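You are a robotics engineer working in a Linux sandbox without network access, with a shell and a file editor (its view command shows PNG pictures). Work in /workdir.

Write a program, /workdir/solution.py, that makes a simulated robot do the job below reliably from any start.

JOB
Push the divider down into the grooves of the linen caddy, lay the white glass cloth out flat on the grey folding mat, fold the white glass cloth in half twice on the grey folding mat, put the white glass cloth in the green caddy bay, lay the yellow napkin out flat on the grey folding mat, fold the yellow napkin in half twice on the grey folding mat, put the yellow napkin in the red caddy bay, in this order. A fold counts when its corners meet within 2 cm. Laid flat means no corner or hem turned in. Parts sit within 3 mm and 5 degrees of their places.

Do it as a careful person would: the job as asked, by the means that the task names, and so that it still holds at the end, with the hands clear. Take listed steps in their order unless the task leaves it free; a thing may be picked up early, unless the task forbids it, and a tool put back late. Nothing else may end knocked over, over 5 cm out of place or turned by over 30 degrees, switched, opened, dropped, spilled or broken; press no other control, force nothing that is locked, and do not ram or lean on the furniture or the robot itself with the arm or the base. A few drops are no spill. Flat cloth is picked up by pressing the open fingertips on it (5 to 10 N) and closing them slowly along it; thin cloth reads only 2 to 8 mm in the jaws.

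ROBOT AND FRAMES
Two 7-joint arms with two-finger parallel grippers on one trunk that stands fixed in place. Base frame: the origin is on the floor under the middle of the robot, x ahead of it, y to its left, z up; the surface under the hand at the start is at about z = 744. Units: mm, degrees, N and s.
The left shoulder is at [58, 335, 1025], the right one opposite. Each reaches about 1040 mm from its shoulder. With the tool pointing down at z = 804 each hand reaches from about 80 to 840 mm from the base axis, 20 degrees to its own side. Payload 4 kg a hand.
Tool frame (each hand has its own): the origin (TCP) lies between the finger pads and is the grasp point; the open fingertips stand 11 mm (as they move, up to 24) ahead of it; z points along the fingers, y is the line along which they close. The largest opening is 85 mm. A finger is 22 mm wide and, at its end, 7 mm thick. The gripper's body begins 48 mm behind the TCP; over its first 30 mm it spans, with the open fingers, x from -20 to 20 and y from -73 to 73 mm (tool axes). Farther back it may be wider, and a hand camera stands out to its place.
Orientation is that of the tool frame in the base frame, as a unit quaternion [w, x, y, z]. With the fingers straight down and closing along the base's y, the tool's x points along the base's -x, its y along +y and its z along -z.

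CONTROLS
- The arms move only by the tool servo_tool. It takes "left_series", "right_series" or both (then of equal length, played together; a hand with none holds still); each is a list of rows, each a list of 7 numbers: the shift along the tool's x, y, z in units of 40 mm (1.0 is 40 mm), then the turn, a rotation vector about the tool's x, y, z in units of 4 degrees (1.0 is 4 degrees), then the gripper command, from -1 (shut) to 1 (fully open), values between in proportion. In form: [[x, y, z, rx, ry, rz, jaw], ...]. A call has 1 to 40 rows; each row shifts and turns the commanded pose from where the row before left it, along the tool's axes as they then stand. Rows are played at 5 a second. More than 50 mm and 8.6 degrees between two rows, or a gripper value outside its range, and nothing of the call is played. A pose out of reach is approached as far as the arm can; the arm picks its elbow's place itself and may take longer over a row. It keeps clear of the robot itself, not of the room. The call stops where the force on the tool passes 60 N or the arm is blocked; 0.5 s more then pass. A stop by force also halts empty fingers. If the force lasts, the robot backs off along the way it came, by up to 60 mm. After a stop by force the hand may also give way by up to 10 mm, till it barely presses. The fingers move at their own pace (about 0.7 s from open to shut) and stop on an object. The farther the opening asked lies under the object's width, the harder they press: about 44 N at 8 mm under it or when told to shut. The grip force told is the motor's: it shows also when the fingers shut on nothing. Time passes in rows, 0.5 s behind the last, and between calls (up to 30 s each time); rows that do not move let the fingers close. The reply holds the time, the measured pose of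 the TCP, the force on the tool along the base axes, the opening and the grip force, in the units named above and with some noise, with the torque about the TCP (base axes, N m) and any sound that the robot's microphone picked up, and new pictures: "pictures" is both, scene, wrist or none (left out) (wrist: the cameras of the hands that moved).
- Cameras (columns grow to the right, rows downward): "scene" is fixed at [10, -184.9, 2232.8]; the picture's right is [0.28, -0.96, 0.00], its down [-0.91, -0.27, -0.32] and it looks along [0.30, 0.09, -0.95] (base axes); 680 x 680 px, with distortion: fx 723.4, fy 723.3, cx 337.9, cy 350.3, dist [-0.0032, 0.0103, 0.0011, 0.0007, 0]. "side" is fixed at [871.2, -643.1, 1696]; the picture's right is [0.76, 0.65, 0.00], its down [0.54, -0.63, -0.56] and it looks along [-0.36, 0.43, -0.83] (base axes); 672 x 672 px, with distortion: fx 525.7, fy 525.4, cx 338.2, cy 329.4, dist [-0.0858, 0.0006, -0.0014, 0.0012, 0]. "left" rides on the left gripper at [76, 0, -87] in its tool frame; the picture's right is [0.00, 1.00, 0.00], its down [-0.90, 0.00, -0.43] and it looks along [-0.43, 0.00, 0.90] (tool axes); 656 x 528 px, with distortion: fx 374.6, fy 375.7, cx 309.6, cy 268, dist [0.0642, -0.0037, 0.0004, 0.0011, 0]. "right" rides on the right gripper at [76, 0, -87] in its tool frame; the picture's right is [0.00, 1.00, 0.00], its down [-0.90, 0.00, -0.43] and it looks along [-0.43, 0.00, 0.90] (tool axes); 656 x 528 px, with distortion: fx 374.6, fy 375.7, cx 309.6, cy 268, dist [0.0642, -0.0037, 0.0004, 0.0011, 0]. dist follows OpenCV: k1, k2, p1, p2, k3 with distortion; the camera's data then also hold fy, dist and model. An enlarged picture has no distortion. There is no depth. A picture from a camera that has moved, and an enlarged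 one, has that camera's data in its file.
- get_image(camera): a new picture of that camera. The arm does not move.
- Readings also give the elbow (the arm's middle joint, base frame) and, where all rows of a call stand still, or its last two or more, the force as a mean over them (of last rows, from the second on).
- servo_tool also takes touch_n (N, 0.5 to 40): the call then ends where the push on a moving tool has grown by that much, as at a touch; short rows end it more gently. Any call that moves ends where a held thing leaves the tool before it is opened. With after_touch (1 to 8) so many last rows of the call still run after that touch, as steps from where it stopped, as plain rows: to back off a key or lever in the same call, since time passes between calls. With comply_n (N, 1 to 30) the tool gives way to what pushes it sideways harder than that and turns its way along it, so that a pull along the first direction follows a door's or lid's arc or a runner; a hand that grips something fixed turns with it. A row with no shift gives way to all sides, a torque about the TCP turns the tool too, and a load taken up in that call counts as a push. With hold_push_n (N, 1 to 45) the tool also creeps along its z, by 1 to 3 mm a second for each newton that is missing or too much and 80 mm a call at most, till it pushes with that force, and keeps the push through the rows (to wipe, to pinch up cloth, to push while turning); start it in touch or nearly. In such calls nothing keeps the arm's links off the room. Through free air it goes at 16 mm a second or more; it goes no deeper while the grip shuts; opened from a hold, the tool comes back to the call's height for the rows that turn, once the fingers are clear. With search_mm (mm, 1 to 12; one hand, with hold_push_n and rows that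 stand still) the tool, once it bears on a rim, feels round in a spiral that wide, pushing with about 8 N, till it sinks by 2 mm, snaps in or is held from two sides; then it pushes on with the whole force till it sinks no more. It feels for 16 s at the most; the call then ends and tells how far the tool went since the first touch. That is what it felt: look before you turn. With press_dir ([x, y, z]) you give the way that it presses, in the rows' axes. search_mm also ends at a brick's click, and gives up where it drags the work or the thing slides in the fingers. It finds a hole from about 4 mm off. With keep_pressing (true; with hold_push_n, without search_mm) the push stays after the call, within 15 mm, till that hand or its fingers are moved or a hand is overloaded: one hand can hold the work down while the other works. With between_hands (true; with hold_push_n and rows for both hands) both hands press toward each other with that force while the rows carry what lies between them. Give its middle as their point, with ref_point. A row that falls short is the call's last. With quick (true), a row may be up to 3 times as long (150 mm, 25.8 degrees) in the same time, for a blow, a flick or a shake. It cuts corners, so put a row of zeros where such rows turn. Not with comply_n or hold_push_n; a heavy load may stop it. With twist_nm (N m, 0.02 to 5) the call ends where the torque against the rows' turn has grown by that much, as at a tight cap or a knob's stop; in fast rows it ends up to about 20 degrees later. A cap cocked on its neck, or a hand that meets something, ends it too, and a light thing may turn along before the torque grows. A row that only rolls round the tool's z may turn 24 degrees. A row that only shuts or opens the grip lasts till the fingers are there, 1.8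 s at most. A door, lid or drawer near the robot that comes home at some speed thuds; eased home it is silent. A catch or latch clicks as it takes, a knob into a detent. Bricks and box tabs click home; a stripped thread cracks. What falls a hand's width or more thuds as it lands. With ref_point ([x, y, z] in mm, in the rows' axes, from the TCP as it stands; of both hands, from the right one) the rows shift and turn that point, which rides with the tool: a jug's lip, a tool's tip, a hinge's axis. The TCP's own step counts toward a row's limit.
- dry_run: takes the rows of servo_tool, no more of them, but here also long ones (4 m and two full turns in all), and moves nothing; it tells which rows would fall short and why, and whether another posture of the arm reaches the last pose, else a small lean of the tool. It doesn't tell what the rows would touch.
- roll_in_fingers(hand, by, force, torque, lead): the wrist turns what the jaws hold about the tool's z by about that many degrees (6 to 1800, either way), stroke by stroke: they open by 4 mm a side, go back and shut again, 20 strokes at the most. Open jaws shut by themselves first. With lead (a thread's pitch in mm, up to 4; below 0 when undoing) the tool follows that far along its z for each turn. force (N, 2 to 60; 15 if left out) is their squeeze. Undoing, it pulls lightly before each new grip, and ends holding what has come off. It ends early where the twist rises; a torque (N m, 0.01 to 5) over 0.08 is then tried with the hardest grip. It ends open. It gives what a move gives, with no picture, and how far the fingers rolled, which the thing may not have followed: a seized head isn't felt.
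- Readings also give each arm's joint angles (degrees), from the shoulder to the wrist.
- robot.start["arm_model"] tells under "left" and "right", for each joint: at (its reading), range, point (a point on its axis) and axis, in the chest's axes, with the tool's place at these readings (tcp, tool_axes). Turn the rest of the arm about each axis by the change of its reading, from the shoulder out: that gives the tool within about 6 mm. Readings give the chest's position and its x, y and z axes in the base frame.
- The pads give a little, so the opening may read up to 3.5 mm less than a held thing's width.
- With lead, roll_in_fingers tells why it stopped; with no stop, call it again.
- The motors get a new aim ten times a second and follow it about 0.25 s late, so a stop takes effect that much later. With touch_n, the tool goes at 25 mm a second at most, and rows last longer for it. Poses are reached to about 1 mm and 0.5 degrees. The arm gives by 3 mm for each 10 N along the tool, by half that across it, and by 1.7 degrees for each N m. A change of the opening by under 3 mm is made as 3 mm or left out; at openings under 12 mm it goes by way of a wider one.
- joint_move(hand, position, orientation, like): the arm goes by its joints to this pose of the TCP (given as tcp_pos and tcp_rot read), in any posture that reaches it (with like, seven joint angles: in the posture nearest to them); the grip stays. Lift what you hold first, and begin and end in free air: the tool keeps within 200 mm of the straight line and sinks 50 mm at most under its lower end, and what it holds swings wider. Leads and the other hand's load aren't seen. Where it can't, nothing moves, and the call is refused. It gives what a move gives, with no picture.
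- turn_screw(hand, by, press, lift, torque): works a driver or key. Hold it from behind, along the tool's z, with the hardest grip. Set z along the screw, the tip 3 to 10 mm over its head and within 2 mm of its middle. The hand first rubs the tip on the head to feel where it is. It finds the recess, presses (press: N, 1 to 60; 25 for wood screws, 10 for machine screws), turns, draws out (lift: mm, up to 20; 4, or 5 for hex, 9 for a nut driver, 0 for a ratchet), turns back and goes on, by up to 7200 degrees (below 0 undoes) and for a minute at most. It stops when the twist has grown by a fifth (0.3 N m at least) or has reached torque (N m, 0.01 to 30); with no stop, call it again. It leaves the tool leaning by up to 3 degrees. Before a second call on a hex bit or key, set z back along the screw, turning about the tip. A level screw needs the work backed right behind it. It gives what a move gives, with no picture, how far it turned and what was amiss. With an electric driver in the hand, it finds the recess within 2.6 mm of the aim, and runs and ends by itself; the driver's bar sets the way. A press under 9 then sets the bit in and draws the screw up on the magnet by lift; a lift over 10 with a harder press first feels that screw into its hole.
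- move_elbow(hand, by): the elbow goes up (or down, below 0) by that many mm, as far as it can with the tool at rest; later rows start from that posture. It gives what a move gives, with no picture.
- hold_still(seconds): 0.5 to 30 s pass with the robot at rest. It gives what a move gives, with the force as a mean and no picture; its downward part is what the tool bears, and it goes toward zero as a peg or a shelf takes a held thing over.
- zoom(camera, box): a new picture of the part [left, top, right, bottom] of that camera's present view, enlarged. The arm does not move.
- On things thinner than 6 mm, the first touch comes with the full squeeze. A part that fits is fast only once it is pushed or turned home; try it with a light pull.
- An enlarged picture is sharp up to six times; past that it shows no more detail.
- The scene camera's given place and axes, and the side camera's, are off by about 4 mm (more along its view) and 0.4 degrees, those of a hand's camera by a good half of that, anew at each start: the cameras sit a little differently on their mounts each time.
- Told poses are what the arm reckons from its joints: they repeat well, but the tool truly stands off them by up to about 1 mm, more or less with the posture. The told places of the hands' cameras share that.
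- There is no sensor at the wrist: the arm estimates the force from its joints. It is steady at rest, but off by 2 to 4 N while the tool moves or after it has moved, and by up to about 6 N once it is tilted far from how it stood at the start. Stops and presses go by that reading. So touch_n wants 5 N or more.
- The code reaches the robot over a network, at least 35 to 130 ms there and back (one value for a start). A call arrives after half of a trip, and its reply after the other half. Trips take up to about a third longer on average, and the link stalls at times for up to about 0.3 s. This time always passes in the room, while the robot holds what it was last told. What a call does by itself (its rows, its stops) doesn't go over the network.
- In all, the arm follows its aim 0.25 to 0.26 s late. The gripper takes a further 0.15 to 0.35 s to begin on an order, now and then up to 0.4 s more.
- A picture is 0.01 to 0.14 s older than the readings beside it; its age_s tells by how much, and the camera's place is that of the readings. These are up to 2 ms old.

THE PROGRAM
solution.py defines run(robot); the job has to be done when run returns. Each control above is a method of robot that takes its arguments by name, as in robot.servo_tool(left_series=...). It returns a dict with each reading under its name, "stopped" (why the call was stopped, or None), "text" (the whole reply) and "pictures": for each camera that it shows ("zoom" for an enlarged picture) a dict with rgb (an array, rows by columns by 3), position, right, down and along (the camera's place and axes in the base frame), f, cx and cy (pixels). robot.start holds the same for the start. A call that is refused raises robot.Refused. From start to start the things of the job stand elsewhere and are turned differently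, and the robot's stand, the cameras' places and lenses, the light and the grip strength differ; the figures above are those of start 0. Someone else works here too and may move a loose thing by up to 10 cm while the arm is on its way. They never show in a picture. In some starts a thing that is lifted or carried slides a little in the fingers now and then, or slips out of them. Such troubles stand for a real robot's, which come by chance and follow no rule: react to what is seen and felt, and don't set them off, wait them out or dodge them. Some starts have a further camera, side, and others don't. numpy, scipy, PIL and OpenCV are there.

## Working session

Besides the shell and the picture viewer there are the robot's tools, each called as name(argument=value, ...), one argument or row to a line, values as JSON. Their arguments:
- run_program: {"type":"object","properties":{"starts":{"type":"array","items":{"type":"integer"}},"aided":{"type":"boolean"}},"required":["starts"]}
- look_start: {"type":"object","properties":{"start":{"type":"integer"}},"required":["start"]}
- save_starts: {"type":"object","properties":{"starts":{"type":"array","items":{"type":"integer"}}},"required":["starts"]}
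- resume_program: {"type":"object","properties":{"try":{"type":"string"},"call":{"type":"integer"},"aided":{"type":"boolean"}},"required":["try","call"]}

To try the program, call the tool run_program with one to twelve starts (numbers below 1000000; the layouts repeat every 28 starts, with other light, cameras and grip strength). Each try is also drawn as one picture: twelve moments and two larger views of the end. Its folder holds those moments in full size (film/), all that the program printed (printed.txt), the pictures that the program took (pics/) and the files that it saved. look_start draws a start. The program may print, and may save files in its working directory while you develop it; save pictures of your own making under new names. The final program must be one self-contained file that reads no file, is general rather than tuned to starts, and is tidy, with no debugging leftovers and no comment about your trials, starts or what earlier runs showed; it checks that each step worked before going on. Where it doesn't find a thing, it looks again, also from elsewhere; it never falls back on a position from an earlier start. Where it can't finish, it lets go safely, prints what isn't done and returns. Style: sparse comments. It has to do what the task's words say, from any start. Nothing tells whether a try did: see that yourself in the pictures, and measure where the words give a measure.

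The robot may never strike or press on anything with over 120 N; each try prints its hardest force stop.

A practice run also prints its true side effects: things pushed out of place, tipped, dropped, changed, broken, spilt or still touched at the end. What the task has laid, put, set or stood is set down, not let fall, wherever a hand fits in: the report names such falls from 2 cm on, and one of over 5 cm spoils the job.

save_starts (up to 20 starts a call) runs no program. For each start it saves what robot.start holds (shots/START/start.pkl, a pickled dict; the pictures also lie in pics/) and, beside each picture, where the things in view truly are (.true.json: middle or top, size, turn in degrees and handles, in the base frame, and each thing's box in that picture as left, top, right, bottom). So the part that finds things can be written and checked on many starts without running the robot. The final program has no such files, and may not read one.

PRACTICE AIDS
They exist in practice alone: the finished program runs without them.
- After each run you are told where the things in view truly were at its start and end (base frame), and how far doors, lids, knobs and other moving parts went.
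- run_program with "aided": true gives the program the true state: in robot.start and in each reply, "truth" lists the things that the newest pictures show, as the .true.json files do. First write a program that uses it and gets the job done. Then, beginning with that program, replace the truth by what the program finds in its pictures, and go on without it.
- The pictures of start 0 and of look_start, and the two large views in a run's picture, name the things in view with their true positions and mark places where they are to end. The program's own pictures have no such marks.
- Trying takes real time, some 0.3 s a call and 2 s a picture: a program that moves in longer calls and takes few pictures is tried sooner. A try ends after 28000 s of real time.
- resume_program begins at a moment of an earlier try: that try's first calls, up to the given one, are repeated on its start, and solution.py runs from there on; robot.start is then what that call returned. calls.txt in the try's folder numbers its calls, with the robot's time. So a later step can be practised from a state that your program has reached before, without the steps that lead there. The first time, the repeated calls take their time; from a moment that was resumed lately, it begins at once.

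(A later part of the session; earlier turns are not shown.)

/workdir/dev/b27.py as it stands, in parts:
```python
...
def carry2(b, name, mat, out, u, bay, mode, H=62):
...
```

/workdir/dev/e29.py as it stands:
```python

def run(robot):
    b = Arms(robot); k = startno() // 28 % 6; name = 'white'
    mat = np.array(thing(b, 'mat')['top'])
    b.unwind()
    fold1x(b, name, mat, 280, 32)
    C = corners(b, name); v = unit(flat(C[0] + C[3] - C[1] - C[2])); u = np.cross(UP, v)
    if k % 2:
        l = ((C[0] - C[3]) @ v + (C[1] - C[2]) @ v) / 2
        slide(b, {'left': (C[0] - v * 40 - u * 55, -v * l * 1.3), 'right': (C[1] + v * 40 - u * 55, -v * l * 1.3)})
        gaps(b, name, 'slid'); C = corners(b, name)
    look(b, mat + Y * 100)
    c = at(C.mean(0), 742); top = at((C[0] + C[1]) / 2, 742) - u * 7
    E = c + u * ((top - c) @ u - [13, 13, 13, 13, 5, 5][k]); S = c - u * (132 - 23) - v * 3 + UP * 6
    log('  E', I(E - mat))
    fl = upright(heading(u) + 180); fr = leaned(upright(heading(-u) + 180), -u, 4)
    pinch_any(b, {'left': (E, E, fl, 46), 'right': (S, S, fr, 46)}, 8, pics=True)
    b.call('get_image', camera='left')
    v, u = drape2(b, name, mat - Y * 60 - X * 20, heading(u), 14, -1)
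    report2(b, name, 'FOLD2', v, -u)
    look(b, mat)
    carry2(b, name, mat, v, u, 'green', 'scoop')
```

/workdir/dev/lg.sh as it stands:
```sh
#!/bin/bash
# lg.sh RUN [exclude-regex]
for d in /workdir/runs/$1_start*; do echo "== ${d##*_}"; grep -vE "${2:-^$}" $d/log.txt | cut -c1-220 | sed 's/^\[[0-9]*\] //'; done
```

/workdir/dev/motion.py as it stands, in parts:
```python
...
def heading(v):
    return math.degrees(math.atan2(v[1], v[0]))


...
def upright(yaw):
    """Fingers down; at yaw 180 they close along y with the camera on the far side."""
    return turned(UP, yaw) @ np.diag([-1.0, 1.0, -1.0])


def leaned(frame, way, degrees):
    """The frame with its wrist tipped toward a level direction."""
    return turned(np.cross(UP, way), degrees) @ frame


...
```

run_program(
  starts=[11,39,67,95,123,151],
  aided=true,
)

```text
start 11: the program ran to its end; ended at 111 s after 38 calls; force stops 0; side effects: none; picture: runs/035_start11/film.png
truly, at the start (base frame, mm): linen caddy middle [528.0, -486.0, 761.0], turned -80.0 degrees; divider middle [715.0, -19.0, 781.0], turned -75.0 degrees; white glass cloth middle [453.0, 321.0, 741.0], its own corners [[297.0, 499.0, 741.0], [320.0, 139.0, 741.0], [600.0, 148.0, 741.0], [576.0, 509.0, 741.0]], 100% lying open; grey folding mat top [485.0, -95.0, 744.0], turned -90.0 degrees; green caddy bay top [429.0, -503.0, 747.0], turned -80.0 degrees; yellow napkin middle [661.0, 326.0, 740.0], its own corners [[515.0, 493.0, 741.0], [495.0, 192.0, 741.0], [798.0, 166.0, 741.0], [817.0, 468.0, 742.0]], 100% lying open; red caddy bay top [626.0, -469.0, 747.0], turned -80.0 degrees; slotted rest middle [715.0, -19.0, 752.0], turned -75.0 degrees
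truly, at the end (base frame, mm): linen caddy middle [528.0, -486.0, 761.0], turned -80.0 degrees; divider middle [715.0, -19.0, 781.0], turned -75.0 degrees; white glass cloth middle [427.0, -509.0, 751.0], its own corners [[483.0, -410.0, 748.0], [475.0, -420.0, 753.0], [467.0, -407.0, 751.0], [465.0, -407.0, 749.0]], 27% lying open; grey folding mat top [485.0, -95.0, 744.0], turned -90.0 degrees; green caddy bay top [429.0, -503.0, 747.0], turned -80.0 degrees; yellow napkin middle [661.0, 326.0, 740.0], its own corners [[515.0, 493.0, 741.0], [495.0, 191.0, 741.0], [798.0, 166.0, 741.0], [817.0, 468.0, 742.0]], 100% lying open; red caddy bay top [626.0, -469.0, 747.0], turned -80.0 degrees; slotted rest middle [715.0, -19.0, 752.0], turned -75.0 degrees

start 39: the program ran to its end; ended at 126 s after 43 calls; force stops 0; side effects: none; picture: runs/035_start39/film.png
truly, at the start (base frame, mm): linen caddy middle [528.0, -486.0, 761.0], turned -80.0 degrees; divider middle [715.0, -19.0, 781.0], turned -75.0 degrees; white glass cloth middle [453.0, 321.0, 741.0], its own corners [[297.0, 499.0, 741.0], [320.0, 139.0, 741.0], [600.0, 148.0, 741.0], [576.0, 509.0, 741.0]], 100% lying open; grey folding mat top [485.0, -95.0, 744.0], turned -90.0 degrees; green caddy bay top [429.0, -503.0, 747.0], turned -80.0 degrees; yellow napkin middle [661.0, 326.0, 740.0], its own corners [[515.0, 493.0, 741.0], [495.0, 192.0, 741.0], [798.0, 166.0, 741.0], [817.0, 468.0, 742.0]], 100% lying open; red caddy bay top [626.0, -469.0, 747.0], turned -80.0 degrees; slotted rest middle [715.0, -19.0, 752.0], turned -75.0 degrees
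truly, at the end (base frame, mm): linen caddy middle [528.0, -486.0, 761.0], turned -80.0 degrees; divider middle [715.0, -19.0, 781.0], turned -75.0 degrees; white glass cloth middle [428.0, -482.0, 757.0], its own corners [[513.0, -386.0, 767.0], [496.0, -403.0, 751.0], [372.0, -388.0, 792.0], [347.0, -383.0, 786.0]], 33% lying open; grey folding mat top [485.0, -95.0, 744.0], turned -90.0 degrees; green caddy bay top [429.0, -503.0, 747.0], turned -80.0 degrees; yellow napkin middle [661.0, 326.0, 740.0], its own corners [[515.0, 493.0, 741.0], [495.0, 192.0, 741.0], [798.0, 166.0, 741.0], [817.0, 468.0, 742.0]], 100% lying open; red caddy bay top [626.0, -469.0, 747.0], turned -80.0 degrees; slotted rest middle [715.0, -19.0, 752.0], turned -75.0 degrees

start 67: the program ran to its end; ended at 101 s after 38 calls; force stops 0; side effects: none; picture: runs/035_start67/film.png
truly, at the start (base frame, mm): linen caddy middle [528.0, -486.0, 761.0], turned -80.0 degrees; divider middle [715.0, -19.0, 781.0], turned -75.0 degrees; white glass cloth middle [453.0, 321.0, 741.0], its own corners [[297.0, 499.0, 741.0], [320.0, 139.0, 741.0], [600.0, 148.0, 741.0], [576.0, 509.0, 741.0]], 100% lying open; grey folding mat top [485.0, -95.0, 744.0], turned -90.0 degrees; green caddy bay top [429.0, -503.0, 747.0], turned -80.0 degrees; yellow napkin middle [661.0, 326.0, 740.0], its own corners [[515.0, 493.0, 741.0], [495.0, 192.0, 741.0], [798.0, 166.0, 741.0], [817.0, 468.0, 742.0]], 100% lying open; red caddy bay top [626.0, -469.0, 747.0], turned -80.0 degrees; slotted rest middle [715.0, -19.0, 752.0], turned -75.0 degrees
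truly, at the end (base frame, mm): linen caddy middle [528.0, -486.0, 761.0], turned -80.0 degrees; divider middle [715.0, -19.0, 781.0], turned -75.0 degrees; white glass cloth middle [458.0, 59.0, 753.0], its own corners [[609.0, 134.0, 743.0], [325.0, 132.0, 741.0], [304.0, 111.0, 745.0], [611.0, 117.0, 745.0]], 43% lying open; grey folding mat top [485.0, -95.0, 744.0], turned -90.0 degrees; green caddy bay top [429.0, -503.0, 747.0], turned -80.0 degrees; yellow napkin middle [661.0, 326.0, 740.0], its own corners [[515.0, 493.0, 741.0], [495.0, 192.0, 741.0], [798.0, 166.0, 741.0], [817.0, 468.0, 742.0]], 100% lying open; red caddy bay top [626.0, -469.0, 747.0], turned -80.0 degrees; slotted rest middle [715.0, -19.0, 752.0], turned -75.0 degrees

start 95: the program ran to its end; ended at 115 s after 43 calls; force stops 0; side effects: none; picture: runs/035_start95/film.png
truly, at the start (base frame, mm): linen caddy middle [528.0, -486.0, 761.0], turned -80.0 degrees; divider middle [715.0, -19.0, 781.0], turned -75.0 degrees; white glass cloth middle [453.0, 321.0, 741.0], its own corners [[297.0, 499.0, 741.0], [320.0, 139.0, 741.0], [600.0, 148.0, 741.0], [576.0, 509.0, 741.0]], 100% lying open; grey folding mat top [485.0, -95.0, 744.0], turned -90.0 degrees; green caddy bay top [429.0, -503.0, 747.0], turned -80.0 degrees; yellow napkin middle [661.0, 326.0, 740.0], its own corners [[515.0, 493.0, 741.0], [495.0, 192.0, 741.0], [798.0, 166.0, 741.0], [817.0, 468.0, 742.0]], 100% lying open; red caddy bay top [626.0, -469.0, 747.0], turned -80.0 degrees; slotted rest middle [715.0, -19.0, 752.0], turned -75.0 degrees
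truly, at the end (base frame, mm): linen caddy middle [528.0, -486.0, 761.0], turned -80.0 degrees; divider middle [715.0, -19.0, 781.0], turned -75.0 degrees; white glass cloth middle [446.0, -413.0, 764.0], its own corners [[474.0, -356.0, 776.0], [445.0, -235.0, 748.0], [470.0, -302.0, 745.0], [491.0, -534.0, 748.0]], 39% lying open; grey folding mat top [485.0, -95.0, 744.0], turned -90.0 degrees; green caddy bay top [429.0, -503.0, 747.0], turned -80.0 degrees; yellow napkin middle [661.0, 326.0, 740.0], its own corners [[515.0, 493.0, 741.0], [495.0, 192.0, 741.0], [798.0, 166.0, 741.0], [817.0, 468.0, 742.0]], 100% lying open; red caddy bay top [626.0, -469.0, 747.0], turned -80.0 degrees; slotted rest middle [715.0, -19.0, 752.0], turned -75.0 degrees

start 123: the program ran to its end; ended at 115 s after 38 calls; force stops 0; side effects: none; picture: runs/035_start123/film.png
truly, at the start (base frame, mm): linen caddy middle [528.0, -486.0, 761.0], turned -80.0 degrees; divider middle [715.0, -19.0, 781.0], turned -75.0 degrees; white glass cloth middle [453.0, 321.0, 741.0], its own corners [[297.0, 499.0, 741.0], [320.0, 139.0, 741.0], [600.0, 148.0, 741.0], [576.0, 509.0, 741.0]], 100% lying open; grey folding mat top [485.0, -95.0, 744.0], turned -90.0 degrees; green caddy bay top [429.0, -503.0, 747.0], turned -80.0 degrees; yellow napkin middle [661.0, 326.0, 740.0], its own corners [[515.0, 493.0, 741.0], [495.0, 192.0, 741.0], [798.0, 166.0, 741.0], [817.0, 468.0, 742.0]], 100% lying open; red caddy bay top [626.0, -469.0, 747.0], turned -80.0 degrees; leaflet middle [864.0, -378.0, 873.0], turned -91.0 degrees; slotted rest middle [715.0, -19.0, 752.0], turned -75.0 degrees
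truly, at the end (base frame, mm): linen caddy middle [528.0, -486.0, 761.0], turned -80.0 degrees; divider middle [715.0, -19.0, 781.0], turned -75.0 degrees; white glass cloth middle [406.0, -479.0, 759.0], its own corners [[498.0, -386.0, 749.0], [494.0, -422.0, 750.0], [336.0, -392.0, 807.0], [377.0, -398.0, 796.0]], 31% lying open; grey folding mat top [485.0, -95.0, 744.0], turned -90.0 degrees; green caddy bay top [429.0, -503.0, 747.0], turned -80.0 degrees; yellow napkin middle [661.0, 326.0, 740.0], its own corners [[515.0, 493.0, 741.0], [495.0, 192.0, 741.0], [798.0, 166.0, 741.0], [817.0, 468.0, 742.0]], 100% lying open; red caddy bay top [626.0, -469.0, 747.0], turned -80.0 degrees; slotted rest middle [715.0, -19.0, 752.0], turned -75.0 degrees

start 151: the program ran to its end; ended at 123 s after 43 calls; force stops 0; side effects: none; picture: runs/035_start151/film.png
truly, at the start (base frame, mm): linen caddy middle [528.0, -486.0, 761.0], turned -80.0 degrees; divider middle [715.0, -19.0, 781.0], turned -75.0 degrees; white glass cloth middle [453.0, 321.0, 741.0], its own corners [[297.0, 499.0, 741.0], [320.0, 139.0, 741.0], [600.0, 148.0, 741.0], [576.0, 509.0, 741.0]], 100% lying open; grey folding mat top [485.0, -95.0, 744.0], turned -90.0 degrees; green caddy bay top [429.0, -503.0, 747.0], turned -80.0 degrees; yellow napkin middle [661.0, 326.0, 740.0], its own corners [[515.0, 493.0, 741.0], [495.0, 192.0, 741.0], [798.0, 166.0, 741.0], [817.0, 468.0, 742.0]], 100% lying open; red caddy bay top [626.0, -469.0, 747.0], turned -80.0 degrees; slotted rest middle [715.0, -19.0, 752.0], turned -75.0 degrees; leaflet middle [864.0, -378.0, 873.0], turned -91.0 degrees
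truly, at the end (base frame, mm): linen caddy middle [528.0, -486.0, 761.0], turned -80.0 degrees; divider middle [715.0, -19.0, 781.0], turned -75.0 degrees; white glass cloth middle [412.0, -479.0, 757.0], its own corners [[533.0, -404.0, 748.0], [510.0, -431.0, 750.0], [341.0, -377.0, 795.0], [388.0, -399.0, 774.0]], 35% lying open; grey folding mat top [485.0, -95.0, 744.0], turned -90.0 degrees; green caddy bay top [429.0, -503.0, 747.0], turned -80.0 degrees; yellow napkin middle [661.0, 326.0, 740.0], its own corners [[515.0, 493.0, 741.0], [495.0, 192.0, 741.0], [798.0, 166.0, 741.0], [817.0, 468.0, 742.0]], 100% lying open; red caddy bay top [626.0, -469.0, 747.0], turned -80.0 degrees; slotted rest middle [715.0, -19.0, 752.0], turned -75.0 degrees
```

```bash
cd /workdir; dev/lg.sh 035 'err|gripped|drag'
```

```text
== start11
  pinch [(2.7, 7.1, 742), (2.7, 4.4, 741)] 758.0
  hang [(2.7, 7.1), (2.7, 4.5)] None [[141, 282, 147], [-181, 282, 148]]
FOLD1 L [4, 16] R [5, 15] [280, 131, 741] [640, 128, 744] 759.0
   [[171, 227, 0], [-190, 231, 0], [-205, 226, -3], [155, 223, 0]]
  E [-17, 209, -2]
  pinch [(4.1, 26.5, 747), (3.2, 27.0, 747)] 772.0
  hang s [25, -5, 1, 5] b [-71, -76, -65, -62] z [34, 52, 29, 29] [(4.1, 27.0), (1.9, 26.7)]
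FOLD2 a [-3, -10, 10, 3] b [8, 7, -4, -11] spread 23 [745, 749, 747, 746] 775.0 0.28
  pinch [(6.5, 10.3, 747)] 777.0
    (3.2, 26.9) None
END green scoop a [-1, -9, 5, 5] b [-11, -1, 5, 7] spread 18 [748, 753, 751, 749] 781.0 0.27
== start123
  pinch [(2.8, 6.1, 742), (2.8, 6.8, 742)] 758.0
  hang [(2.8, 6.6), (2.8, 7.2)] None [[140, 283, 147], [-181, 281, 147]]
FOLD1 L [5, 14] R [6, 14] [277, 131, 741] [637, 130, 744] 760.0
   [[166, 230, -2], [-194, 232, 0], [-208, 226, -3], [152, 225, 0]]
  E [-21, 219, -2]
  pinch [(4.0, 6.2, 747), (2.4, 8.2, 747)] 772.0
  hang s [-3, -10, 44, 55] b [-62, -48, 69, 13] z [27, 31, 0, 0] [(2.8, 3.7), (2.4, 7.1)]
FOLD2 a [-19, -22, 26, 15] b [73, 60, -91, -42] spread 168 [745, 747, 747, 752] 782.0 0.31
  pinch [(2.8, 5.5, 747)] 782.0
    (2.0, 2.9) None
END green scoop a [1, -34, 23, 10] b [-73, -63, 88, 48] spread 172 [749, 750, 807, 796] 807.0 0.31
== start151
  pinch [(3.6, 4.8, 742), (2.7, 4.8, 742)] 758.0
  hang [(2.7, 3.5), (2.7, 4.8)] None [[141, 282, 147], [-181, 282, 148]]
FOLD1 L [3, 17] R [4, 15] [280, 131, 741] [639, 130, 744] 759.0
   [[171, 228, -1], [-190, 230, 0], [-205, 226, -3], [154, 225, 0]]
slid L [8, 0] R [0, -1] [279, 131, 741] [639, 129, 744] 767.0
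  E [-26, 217, -2]
  pinch [(4.8, 5.1, 747), (4.1, 21.8, 747)] 779.0
  hang s [1, -12, 49, 61] b [-55, -52, 65, 19] z [28, 35, 0, 0] [(2.4, 22.0), (2.0, 22.2)]
FOLD2 a [-13, -22, 35, 0] b [79, 58, -95, -42] spread 179 [745, 747, 758, 747] 777.0 0.32
  pinch [(4.1, 1.8, 746)] 775.0
    (2.0, 22.1) None
END green scoop a [-17, -39, 43, 13] b [-88, -61, 96, 54] spread 200 [748, 750, 795, 774] 803.0 0.35
== start39
  pinch [(3.0, 4.3, 741), (3.0, 4.5, 742)] 758.0
  hang [(2.7, 3.8), (2.7, 3.9)] None [[141, 282, 148], [-181, 281, 148]]
FOLD1 L [4, 16] R [6, 14] [278, 131, 741] [637, 129, 744] 760.0
   [[168, 228, -3], [-193, 232, 0], [-207, 226, -3], [152, 224, 0]]
slid L [8, 1] R [4, 1] [276, 131, 740] [637, 129, 743] 769.0
  E [-28, 211, -2]
  pinch [(2.7, 7.5, 746), (5.7, 5.3, 747)] 782.0
STOP stopped in row 4 (left hand): the arm was blocked (hand on the other arm); the commanded pose is now the measured one
  hang s [-61, -53, 12, 67] b [-68, -57, 26, 52] z [25, 28, 0, 0] [(2.7, 7.3), (1.9, 22.3)]
FOLD2 a [2, -10, 31, -23] b [25, 7, 3, -36] spread 131 [745, 747, 750, 745] 776.0 0.31
  pinch [(3.4, 4.0, 746)] 778.0
    (1.9, 22.5) None
END green scoop a [-10, -24, 12, 22] b [-80, -61, 59, 82] spread 167 [767, 751, 792, 786] 792.0 0.33
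== start67
  pinch [(2.8, 6.0, 742), (2.8, 8.2, 742)] 758.0
  hang [(2.8, 5.8), (2.8, 8.4)] None [[141, 282, 148], [-181, 282, 149]]
FOLD1 L [5, 13] R [6, 13] [277, 129, 741] [638, 130, 744] 760.0
   [[166, 230, -1], [-195, 230, 0], [-208, 224, -3], [153, 225, 0]]
  E [-21, 210, -2]
  pinch [(2.8, 8.1, 746), (3.7, 31.3, 747)] 785.0
  hang s [-28, -91, -79, -11] b [-73, -53, -34, -57] z [-1, -2, 0, 0] [(2.8, 7.6), (1.9, 32.1)]
STOP stopped in row 2 (left hand): the arm was blocked (hand on the other arm); the commanded pose is now the measured one
FOLD2 a [-25, 42, 26, -42] b [18, 2, -20, 1] spread 308 [743, 742, 745, 745] 809.0 0.44
  pinch [(0.0, 26.1, 745)] 798.0
    (0.0, 25.8) None
END green scoop a [-15, 32, 15, -32] b [-146, 134, 158, -145] spread 307 [743, 741, 745, 745] 798.0 0.43
== start95
  pinch [(2.9, 7.0, 742), (2.4, 15.7, 741)] 758.0
  hang [(2.9, 6.6), (2.4, 15.4)] None [[141, 283, 147], [-180, 281, 148]]
FOLD1 L [3, 14] R [7, 13] [276, 125, 740] [637, 130, 744] 760.0
   [[166, 228, -2], [-196, 227, 0], [-209, 220, -4], [152, 225, 0]]
slid L [6, 3] R [5, 0] [276, 125, 740] [633, 129, 744] 764.0
  E [-30, 207, -2]
  pinch [(2.4, 35.5, 746), (3.6, 11.6, 746)] 783.0
  hang s [-57, -55, 4, 70] b [-67, -57, 23, 57] z [25, 30, 0, 0] [(2.4, 35.6), (2.4, 7.0)]
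STOP stopped in row 1 (left hand): the arm was blocked (hand on the other arm); the commanded pose is now the measured one
FOLD2 a [32, 42, -6, -68] b [43, 36, -25, -55] spread 113 [745, 745, 745, 745] 854.0 0.22
  pinch [(1.7, 35.6, 746)] 847.0
    (1.7, 35.6) None
END green scoop a [0, 124, 54, -178] b [-4, 3, -10, 10] spread 303 [776, 748, 745, 748] 789.0 0.39
```

```bash
cd /workdir; python3 - <<'E'
s=open('dev/e29.py').read()
s=s.replace("280, 32)","280, 56)").replace("[13, 13, 13, 13, 5, 5]","[12, 12, 4, 4, 4, 4]").replace("(132 - 23)","(132 - 20)")
s=s.replace("fl = upright(heading(u) + 180); fr = leaned(upright(heading(-u) + 180), -u, 4)","fl = leaned(upright(heading(u) + 180), u, 3); fr = leaned(upright(heading(-u) + 180), -u, 6)")
s=s.replace("heading(u), 14, -1)","heading(u), 30, -1)").replace("    carry2(b, name, mat, v, u, 'green', 'scoop')\n","")
s=s.replace("- v * 3 +","- v * 4 +")
open('dev/e30.py','w').write(s)
E
cat dev/motion.py dev/view.py dev/dbg.py dev/b17.py dev/b21.py dev/b27.py dev/b29.py dev/e30.py > solution.py
```

```text
(no output)
```

run_program(
  starts=[11,39,67,95,123,151],
  aided=true,
)

```text
start 11: the program ran to its end; ended at 85 s after 29 calls; force stops 0; side effects: none; picture: runs/036_start11/film.png
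truly, at the start (base frame, mm): linen caddy middle [528.0, -486.0, 761.0], turned -80.0 degrees; divider middle [715.0, -19.0, 781.0], turned -75.0 degrees; white glass cloth middle [453.0, 321.0, 741.0], its own corners [[297.0, 499.0, 741.0], [320.0, 139.0, 741.0], [600.0, 148.0, 741.0], [576.0, 509.0, 741.0]], 100% lying open; grey folding mat top [485.0, -95.0, 744.0], turned -90.0 degrees; green caddy bay top [429.0, -503.0, 747.0], turned -80.0 degrees; yellow napkin middle [661.0, 326.0, 740.0], its own corners [[515.0, 493.0, 741.0], [495.0, 192.0, 741.0], [798.0, 166.0, 741.0], [817.0, 468.0, 742.0]], 100% lying open; red caddy bay top [626.0, -469.0, 747.0], turned -80.0 degrees; slotted rest middle [715.0, -19.0, 752.0], turned -75.0 degrees
truly, at the end (base frame, mm): linen caddy middle [528.0, -486.0, 761.0], turned -80.0 degrees; divider middle [715.0, -19.0, 781.0], turned -75.0 degrees; white glass cloth middle [433.0, -95.0, 749.0], its own corners [[448.0, 9.0, 745.0], [460.0, 6.0, 749.0], [447.0, 19.0, 745.0], [436.0, 8.0, 746.0]], 28% lying open; grey folding mat top [485.0, -95.0, 744.0], turned -90.0 degrees; green caddy bay top [429.0, -503.0, 747.0], turned -80.0 degrees; yellow napkin middle [661.0, 326.0, 740.0], its own corners [[515.0, 493.0, 741.0], [495.0, 191.0, 741.0], [798.0, 166.0, 741.0], [817.0, 468.0, 742.0]], 100% lying open; red caddy bay top [626.0, -469.0, 747.0], turned -80.0 degrees; slotted rest middle [715.0, -19.0, 752.0], turned -75.0 degrees

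start 39: the program ran to its end; ended at 93 s after 34 calls; force stops 0; side effects: none; picture: runs/036_start39/film.png
truly, at the start (base frame, mm): linen caddy middle [528.0, -486.0, 761.0], turned -80.0 degrees; divider middle [715.0, -19.0, 781.0], turned -75.0 degrees; white glass cloth middle [453.0, 321.0, 741.0], its own corners [[297.0, 499.0, 741.0], [320.0, 139.0, 741.0], [600.0, 148.0, 741.0], [576.0, 509.0, 741.0]], 100% lying open; grey folding mat top [485.0, -95.0, 744.0], turned -90.0 degrees; green caddy bay top [429.0, -503.0, 747.0], turned -80.0 degrees; yellow napkin middle [661.0, 326.0, 740.0], its own corners [[515.0, 493.0, 741.0], [495.0, 192.0, 741.0], [798.0, 166.0, 741.0], [817.0, 468.0, 742.0]], 100% lying open; red caddy bay top [626.0, -469.0, 747.0], turned -80.0 degrees; slotted rest middle [715.0, -19.0, 752.0], turned -75.0 degrees
truly, at the end (base frame, mm): linen caddy middle [528.0, -486.0, 761.0], turned -80.0 degrees; divider middle [715.0, -19.0, 781.0], turned -75.0 degrees; white glass cloth middle [431.0, -94.0, 749.0], its own corners [[476.0, 13.0, 746.0], [435.0, 9.0, 749.0], [425.0, 9.0, 746.0], [443.0, 14.0, 745.0]], 30% lying open; grey folding mat top [485.0, -95.0, 744.0], turned -90.0 degrees; green caddy bay top [429.0, -503.0, 747.0], turned -80.0 degrees; yellow napkin middle [661.0, 326.0, 740.0], its own corners [[515.0, 493.0, 741.0], [495.0, 192.0, 741.0], [798.0, 166.0, 741.0], [817.0, 468.0, 742.0]], 100% lying open; red caddy bay top [626.0, -469.0, 747.0], turned -80.0 degrees; slotted rest middle [715.0, -19.0, 752.0], turned -75.0 degrees

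start 67: the program ran to its end; ended at 88 s after 29 calls; force stops 0; side effects: none; picture: runs/036_start67/film.png
truly, at the start (base frame, mm): linen caddy middle [528.0, -486.0, 761.0], turned -80.0 degrees; divider middle [715.0, -19.0, 781.0], turned -75.0 degrees; white glass cloth middle [453.0, 321.0, 741.0], its own corners [[297.0, 499.0, 741.0], [320.0, 139.0, 741.0], [600.0, 148.0, 741.0], [576.0, 509.0, 741.0]], 100% lying open; grey folding mat top [485.0, -95.0, 744.0], turned -90.0 degrees; green caddy bay top [429.0, -503.0, 747.0], turned -80.0 degrees; yellow napkin middle [661.0, 326.0, 740.0], its own corners [[515.0, 493.0, 741.0], [495.0, 192.0, 741.0], [798.0, 166.0, 741.0], [817.0, 468.0, 742.0]], 100% lying open; red caddy bay top [626.0, -469.0, 747.0], turned -80.0 degrees; slotted rest middle [715.0, -19.0, 752.0], turned -75.0 degrees
truly, at the end (base frame, mm): linen caddy middle [528.0, -486.0, 761.0], turned -80.0 degrees; divider middle [715.0, -19.0, 781.0], turned -75.0 degrees; white glass cloth middle [435.0, -90.0, 750.0], its own corners [[456.0, 13.0, 745.0], [469.0, 10.0, 746.0], [443.0, 19.0, 748.0], [451.0, 16.0, 746.0]], 28% lying open; grey folding mat top [485.0, -95.0, 744.0], turned -90.0 degrees; green caddy bay top [429.0, -503.0, 747.0], turned -80.0 degrees; yellow napkin middle [661.0, 326.0, 740.0], its own corners [[515.0, 493.0, 741.0], [495.0, 192.0, 741.0], [798.0, 166.0, 741.0], [817.0, 468.0, 742.0]], 100% lying open; red caddy bay top [626.0, -469.0, 747.0], turned -80.0 degrees; slotted rest middle [715.0, -19.0, 752.0], turned -75.0 degrees

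start 95: the program ran to its end; ended at 96 s after 34 calls; force stops 0; side effects: none; picture: runs/036_start95/film.png
truly, at the start (base frame, mm): linen caddy middle [528.0, -486.0, 761.0], turned -80.0 degrees; divider middle [715.0, -19.0, 781.0], turned -75.0 degrees; white glass cloth middle [453.0, 321.0, 741.0], its own corners [[297.0, 499.0, 741.0], [320.0, 139.0, 741.0], [600.0, 148.0, 741.0], [576.0, 509.0, 741.0]], 100% lying open; grey folding mat top [485.0, -95.0, 744.0], turned -90.0 degrees; green caddy bay top [429.0, -503.0, 747.0], turned -80.0 degrees; yellow napkin middle [661.0, 326.0, 740.0], its own corners [[515.0, 493.0, 741.0], [495.0, 192.0, 741.0], [798.0, 166.0, 741.0], [817.0, 468.0, 742.0]], 100% lying open; red caddy bay top [626.0, -469.0, 747.0], turned -80.0 degrees; slotted rest middle [715.0, -19.0, 752.0], turned -75.0 degrees
truly, at the end (base frame, mm): linen caddy middle [528.0, -486.0, 761.0], turned -80.0 degrees; divider middle [715.0, -19.0, 781.0], turned -75.0 degrees; white glass cloth middle [426.0, -95.0, 752.0], its own corners [[449.0, 11.0, 745.0], [434.0, 12.0, 750.0], [430.0, 15.0, 747.0], [433.0, 6.0, 746.0]], 28% lying open; grey folding mat top [485.0, -95.0, 744.0], turned -90.0 degrees; green caddy bay top [429.0, -503.0, 747.0], turned -80.0 degrees; yellow napkin middle [661.0, 326.0, 740.0], its own corners [[515.0, 493.0, 741.0], [495.0, 192.0, 741.0], [798.0, 166.0, 741.0], [817.0, 468.0, 742.0]], 100% lying open; red caddy bay top [626.0, -469.0, 747.0], turned -80.0 degrees; slotted rest middle [715.0, -19.0, 752.0], turned -75.0 degrees

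start 123: the program ran to its end; ended at 90 s after 29 calls; force stops 0; side effects: none; picture: runs/036_start123/film.png
truly, at the start (base frame, mm): linen caddy middle [528.0, -486.0, 761.0], turned -80.0 degrees; divider middle [715.0, -19.0, 781.0], turned -75.0 degrees; white glass cloth middle [453.0, 321.0, 741.0], its own corners [[297.0, 499.0, 741.0], [320.0, 139.0, 741.0], [600.0, 148.0, 741.0], [576.0, 509.0, 741.0]], 100% lying open; grey folding mat top [485.0, -95.0, 744.0], turned -90.0 degrees; green caddy bay top [429.0, -503.0, 747.0], turned -80.0 degrees; yellow napkin middle [661.0, 326.0, 740.0], its own corners [[515.0, 493.0, 741.0], [495.0, 192.0, 741.0], [798.0, 166.0, 741.0], [817.0, 468.0, 742.0]], 100% lying open; red caddy bay top [626.0, -469.0, 747.0], turned -80.0 degrees; leaflet middle [864.0, -378.0, 873.0], turned -91.0 degrees; slotted rest middle [715.0, -19.0, 752.0], turned -75.0 degrees
truly, at the end (base frame, mm): linen caddy middle [528.0, -486.0, 761.0], turned -80.0 degrees; divider middle [715.0, -19.0, 781.0], turned -75.0 degrees; white glass cloth middle [422.0, -102.0, 750.0], its own corners [[453.0, 1.0, 745.0], [465.0, -7.0, 748.0], [456.0, 12.0, 745.0], [436.0, -6.0, 746.0]], 28% lying open; grey folding mat top [485.0, -95.0, 744.0], turned -90.0 degrees; green caddy bay top [429.0, -503.0, 747.0], turned -80.0 degrees; yellow napkin middle [661.0, 326.0, 740.0], its own corners [[515.0, 493.0, 741.0], [495.0, 192.0, 741.0], [798.0, 166.0, 741.0], [817.0, 468.0, 742.0]], 100% lying open; red caddy bay top [626.0, -469.0, 747.0], turned -80.0 degrees; slotted rest middle [715.0, -19.0, 752.0], turned -75.0 degrees

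start 151: the program ran to its end; ended at 96 s after 34 calls; force stops 0; side effects: none; picture: runs/036_start151/film.png
truly, at the start (base frame, mm): linen caddy middle [528.0, -486.0, 761.0], turned -80.0 degrees; divider middle [715.0, -19.0, 781.0], turned -75.0 degrees; white glass cloth middle [453.0, 321.0, 741.0], its own corners [[297.0, 499.0, 741.0], [320.0, 139.0, 741.0], [600.0, 148.0, 741.0], [576.0, 509.0, 741.0]], 100% lying open; grey folding mat top [485.0, -95.0, 744.0], turned -90.0 degrees; green caddy bay top [429.0, -503.0, 747.0], turned -80.0 degrees; yellow napkin middle [661.0, 326.0, 740.0], its own corners [[515.0, 493.0, 741.0], [495.0, 192.0, 741.0], [798.0, 166.0, 741.0], [817.0, 468.0, 742.0]], 100% lying open; red caddy bay top [626.0, -469.0, 747.0], turned -80.0 degrees; slotted rest middle [715.0, -19.0, 752.0], turned -75.0 degrees; leaflet middle [864.0, -378.0, 873.0], turned -91.0 degrees
truly, at the end (base frame, mm): linen caddy middle [528.0, -486.0, 761.0], turned -80.0 degrees; divider middle [715.0, -19.0, 781.0], turned -75.0 degrees; white glass cloth middle [426.0, -93.0, 749.0], its own corners [[450.0, 15.0, 745.0], [435.0, 14.0, 749.0], [433.0, 18.0, 745.0], [427.0, 9.0, 745.0]], 28% lying open; grey folding mat top [485.0, -95.0, 744.0], turned -90.0 degrees; green caddy bay top [429.0, -503.0, 747.0], turned -80.0 degrees; yellow napkin middle [661.0, 326.0, 740.0], its own corners [[515.0, 493.0, 741.0], [495.0, 192.0, 741.0], [798.0, 166.0, 741.0], [817.0, 468.0, 742.0]], 100% lying open; red caddy bay top [626.0, -469.0, 747.0], turned -80.0 degrees; slotted rest middle [715.0, -19.0, 752.0], turned -75.0 degrees
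```

```bash
cd /workdir; dev/lg.sh 036 'err|gripped|drag|  hang \[|^\[[0-9]*\]    \[\['
```

```text
== start11
  pinch [(2.7, 6.5, 742), (2.7, 5.6, 742)] 758.0
FOLD1 L [3, 16] R [8, 15] [278, 154, 741] [639, 152, 741] 760.0
  E [-19, 235, -2]
  pinch [(4.1, 27.1, 743), (2.7, 26.8, 747)] 771.0
  hang s [15, -12, -2, 13] b [-66, -77, -70, -58] z [32, 54, 33, 30] [(4.1, 26.6), (1.9, 26.8)]
FOLD2 a [-1, -10, 8, 4] b [0, 9, 3, -12] spread 24 [745, 749, 745, 746] 768.0 0.28
== start123
  pinch [(3.6, 4.6, 742), (2.8, 7.5, 742)] 758.0
FOLD1 L [3, 17] R [4, 14] [279, 154, 741] [638, 153, 741] 758.0
  E [-19, 241, -2]
  pinch [(4.0, 27.3, 743), (2.4, 8.4, 747)] 767.0
  hang s [22, -9, -5, 4] b [-59, -59, -55, -47] z [32, 51, 28, 39] [(3.6, 26.4), (2.4, 7.5)]
FOLD2 a [1, -12, 9, 3] b [1, 8, 9, -17] spread 29 [745, 748, 745, 746] 775.0 0.28
== start151
  pinch [(3.2, 4.3, 742), (2.7, 4.7, 741)] 758.0
FOLD1 L [2, 14] R [5, 14] [278, 153, 741] [640, 154, 741] 759.0
slid L [6, 2] R [1, 1] [277, 153, 741] [638, 154, 741] 767.0
  E [-27, 241, -2]
  pinch [(6.0, 10.6, 743), (3.6, 21.7, 747)] 772.0
  hang s [11, -9, -5, 7] b [-68, -59, -63, -54] z [30, 35, 28, 28] [(4.8, 21.7), (2.0, 22.1)]
FOLD2 a [-6, 1, 5, 0] b [12, -1, -1, -11] spread 24 [745, 749, 745, 745] 766.0 0.28
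== start39
  pinch [(2.7, 10.6, 741), (2.3, 23.3, 742)] 758.0
FOLD1 L [4, 16] R [7, 14] [279, 152, 741] [639, 153, 741] 760.0
slid L [5, -1] R [4, -1] [277, 152, 741] [638, 153, 741] 774.0
  E [-28, 233, -2]
  pinch [(8.4, 17.0, 745), (8.4, 22.3, 748)] 772.0
  hang s [13, -9, -1, 6] b [-82, -41, -32, -63] z [38, 35, 29, 27] [(4.6, 23.0), (3.0, 22.9)]
FOLD2 a [-14, 3, 8, 3] b [29, -10, -19, 0] spread 51 [746, 749, 746, 745] 763.0 0.3
== start67
  pinch [(3.1, 4.5, 742), (2.8, 9.8, 742)] 758.0
FOLD1 L [3, 14] R [6, 14] [277, 150, 741] [638, 154, 741] 760.0
  E [-20, 240, -2]
  pinch [(4.3, 11.0, 743), (2.5, 6.2, 747)] 772.0
  hang s [16, -10, 0, 14] b [-66, -79, -60, -68] z [31, 51, 27, 30] [(4.0, 10.2), (2.5, 5.7)]
FOLD2 a [-2, -11, 10, 3] b [0, 10, -8, -3] spread 28 [745, 746, 748, 746] 778.0 0.28
== start95
  pinch [(3.1, 5.8, 741), (2.9, 11.7, 741)] 758.0
FOLD1 L [4, 14] R [7, 14] [277, 149, 741] [638, 154, 741] 760.0
slid L [6, 3] R [6, 2] [274, 148, 741] [634, 155, 741] 765.0
  E [-30, 241, -2]
  pinch [(4.8, 23.2, 742), (3.6, 12.4, 747)] 782.0
  hang s [18, -7, -2, 1] b [-68, -56, -60, -64] z [33, 36, 28, 31] [(4.8, 22.1), (2.4, 7.7)]
FOLD2 a [-6, 2, 7, -3] b [11, -2, -4, -5] spread 20 [745, 750, 747, 746] 775.0 0.28
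```

```bash
cd /workdir; python3 - <<'E'
import cv2,glob,numpy as np
ims=[]
for s in (11,39,67,95,123,151):
    f=sorted(glob.glob(f'runs/036_start{s}/pics/*right.png'))[-1]; im=cv2.imread(f); ims.append(cv2.resize(im[110:370,130:430],None,fx=1.7,fy=1.7,interpolation=cv2.INTER_CUBIC))
cv2.imwrite('pics/m.png',np.vstack([np.hstack(ims[:3]),np.hstack(ims[3:])]))
E
```

```text
(no output)
```

View /workdir/pics/m.png

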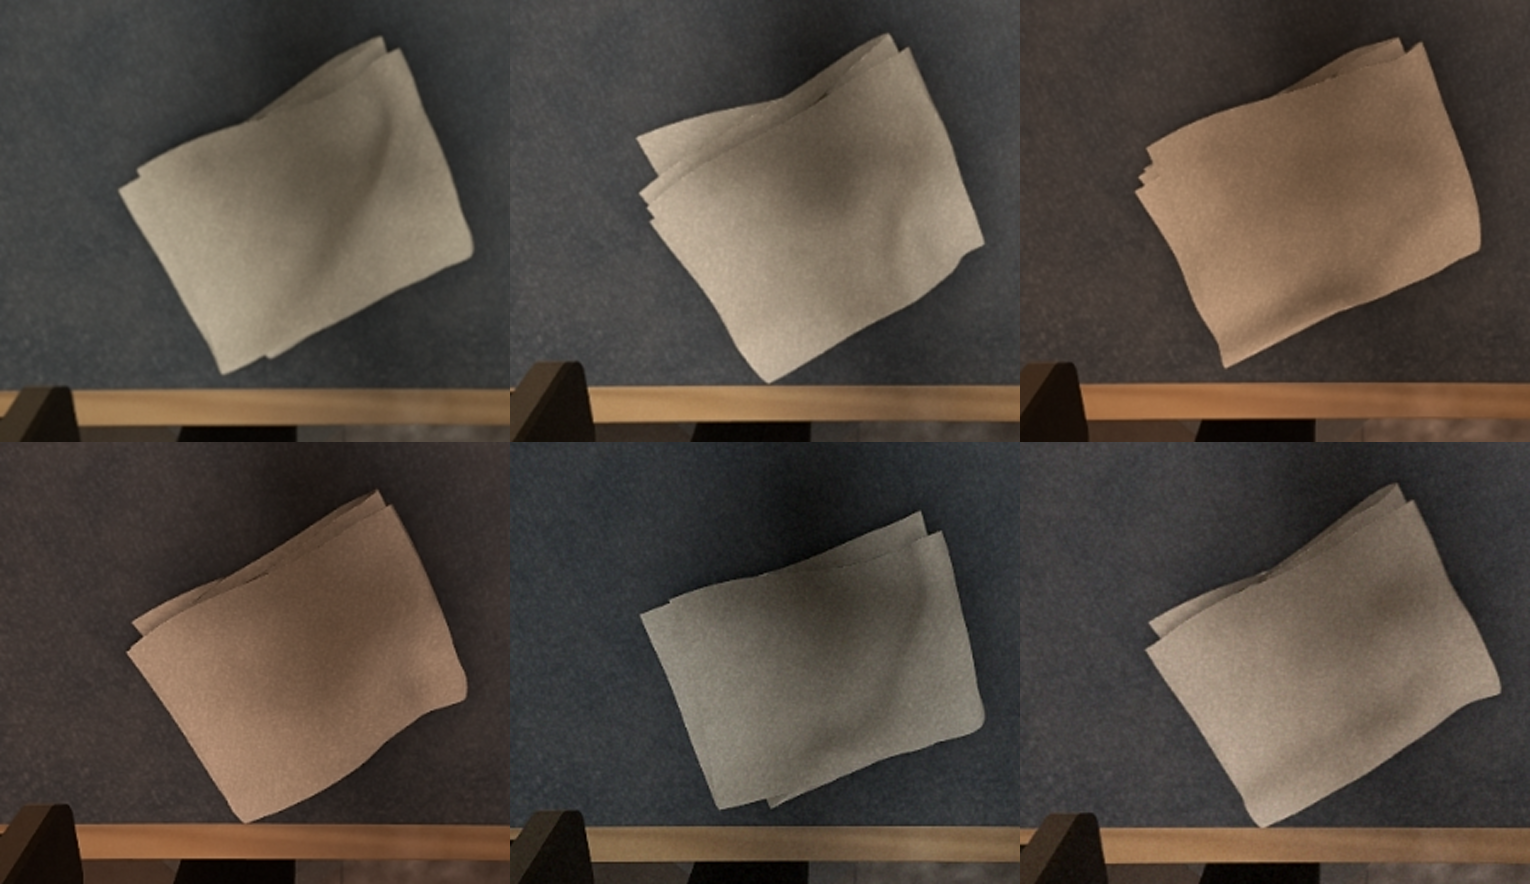

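```bash
cd /workdir; dev/lg.sh 034 | grep -E "==|4stack|FOLD2|after" | cut -c1-170; cat dev/e27.py
```

```text
== start11
2stack left F 8 step 4 went 9.4 held [9, 0, -1, 9] after [9, 0, 0, 8] z 742.0 f [-2, 6]
2stack right F 8 step 4 went 7.7 held [-1, 7, 0, 0] after [-1, 5, 0, 0] z 746.0 f [-5, 7]
2stack left F 40 step 4 went 0.6 held [0, 0, 0, 0] after [4, 0, 0, 4] z 742.0 f [-8, 38]
2stack right F 40 step 4 went 0.7 held [0, 0, 0, 0] after [0, 3, 0, 0] z 745.7 f [-8, 36]
2stack left F 3 step 1 went 9.6 held [10, 0, -1, 9] after [9, 0, -1, 8] z 742.3 f [-3, 3]
2stack right F 3 step 1 went 8.0 held [-1, 8, 0, 0] after [-1, 5, 0, 0] z 746.1 f [-3, 4]
== start123
FOLD2 a [1, -3, 2, 0] b [10, -12, -3, 4] spread 22 [748, 745, 747, 747] 774.0 0.27
4stack at 30,70 dir 1 F -1 step 4 went 13.5 held [16, 0, 8, 11] after [13, 0, 7, 10] z 747.5 f [-4, 5]
4stack at 30,70 dir -1 F 8 step 12 went 10.5 held [9, 0, 0, 3] after [10, 0, 0, 4] z 748.2 f [-4, 7]
4stack at 30,70 dir 1 F 8 step 1 went 12.5 held [15, 0, 0, 6] after [10, 0, 0, 4] z 747.4 f [-4, 7]
4stack at 30,70 dir -1 F 30 step 4 went 1.6 held [0, 0, 0, 0] after [14, 0, 0, 1] z 747.6 f [-11, 27]
after a [0, -5, 3, 2] b [15, -8, -6, -1] spread 24 [746, 745, 747, 748] 774.0 0.27
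== start151
FOLD2 a [-3, -2, 4, 1] b [13, -14, -4, 5] spread 27 [746, 745, 746, 747] 773.0 0.28
4stack at 25,120 dir 1 F 8 step 4 went 12.3 held [12, 0, 7, 10] after [11, 0, 6, 10] z 746.7 f [-4, 10]
4stack at 25,120 dir -1 F -1 step 4 went 12.2 held [7, 0, 0, 7] after [8, 0, 0, 7] z 747.5 f [-3, 3]
4stack at 60,105 dir 1 F 8 step 4 went 12.4 held [12, 0, 0, 2] after [10, 0, 0, 2] z 746.9 f [-5, 8]
4stack at 25,30 dir -1 F -1 step 4 went 12.2 held [11, 0, 1, 7] after [13, 0, 1, 7] z 748.1 f [-3, 4]
after a [2, -5, 3, 0] b [14, -13, -8, 8] spread 28 [745, 745, 746, 745] 772.0 0.28
== start39
2stack left F 8 step 1 went 9.2 held [9, -1, -1, 9] after [9, -1, 0, 8] z 741.9 f [-3, 8]
2stack right F 8 step 1 went 8.2 held [-1, 8, 0, 0] after [-1, 6, 0, 0] z 746.2 f [-3, 6]
2stack left F 40 step 1 went 0.9 held [0, 0, 0, 0] after [7, 0, 0, 7] z 741.5 f [-5, 40]
2stack right F 40 step 1 went 0.8 held [0, 0, 0, 0] after [0, 6, 0, 0] z 746.0 f [-9, 38]
2stack left F 20 step 12 went 9.1 held [10, 0, -1, 10] after [10, 0, -1, 9] z 741.6 f [-7, 20]
2stack right F 20 step 12 went 5.8 held [0, 6, 1, 0] after [0, 4, 0, 0] z 746.1 f [-6, 20]
== start67
FOLD2 a [25, -25, -2, 2] b [-3, -10, -2, 14] spread 51 [745, 745, 745, 745] 778.0 0.28
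4stack at 30,105 dir 1 F 8 step 4 went 13.8 held [15, 0, 3, 10] after [19, 0, 3, 13] z 746.2 f [-4, 8]
4stack at 30,105 dir -1 F 8 step 4 went 10.2 held [7, 0, 0, 0] after [8, 0, 1, 1] z 745.9 f [-6, 7]
4stack at 25,30 dir 1 F 3 step 4 went 13.6 held [14, 0, 1, 1] after [13, 0, 0, 0] z 746.5 f [-1, 3]
4stack at 25,30 dir -1 F 20 step 4 went 6.2 held [4, 0, 0, 0] after [7, 0, 0, 0] z 746.0 f [-9, 18]
after a [32, -30, -6, 3] b [-12, -2, 3, 10] spread 62 [745, 745, 745, 746] 780.0 0.28
== start95
FOLD2 a [3, -3, 0, 0] b [19, -23, -9, 13] spread 42 [745, 745, 746, 745] 773.0 0.28
4stack at 30,105 dir 1 F 3 step 4 went 12.9 held [16, 0, 8, 9] after [15, 0, 7, 9] z 747.7 f [-4, 5]
4stack at 30,105 dir -1 F 20 step 4 went 5.5 held [4, 0, 0, 1] after [7, 1, 1, 1] z 747.4 f [-8, 19]
4stack at 25,30 dir 1 F 8 step 12 went 12.8 held [12, 10, 11, 13] after [11, 8, 8, 9] z 747.8 f [-5, 9]
4stack at 25,30 dir -1 F 8 step 1 went 10.5 held [11, 0, 0, 1] after [14, 0, 0, 2] z 747.4 f [-2, 8]
after a [4, -6, 0, 2] b [24, -19, -13, 8] spread 44 [745, 745, 746, 745] 771.0 0.28

def run(robot):
    b = Arms(robot); k = startno() // 28 % 6; name = 'white'
    mat = np.array(thing(b, 'mat')['top'])
    b.unwind()
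    fold1(b, name, mat, 280, 360, 46, 14, 742)
    gaps(b, name, 'gaps')
    C = corners(b, name); v = unit(flat(C[1] + C[2] - C[0] - C[3])); u = np.cross(UP, v)
    slide(b, {'right': (C.mean(0) + u * 75, u * 8)})
    gaps(b, name, 'slid')
    look(b, mat)
    eoff = [0, 3][k % 2]; log('eoff', eoff)
    v, u = grab4(b, name, mat, 9.5, 23, eoff, 4)
    fold2m(b, name, v, u)
    b.travel({'left': (np.array([mat[0] - 50, mat[1] + 330, 950]), upright(180))})
    C = corners(b, name)
    inset = [(30, 30), (30, 70), (70, 60)][k // 2]; log('nudge', inset)
    nudge(b, 'right', C[0] + v * inset[0] + u * inset[1], u * 12 + v * 3)
    report2(b, name, 'NUDGED', v, u)
    look(b, mat)
    carry2(b, name, mat, v, u, 'green', 'scoop')
```

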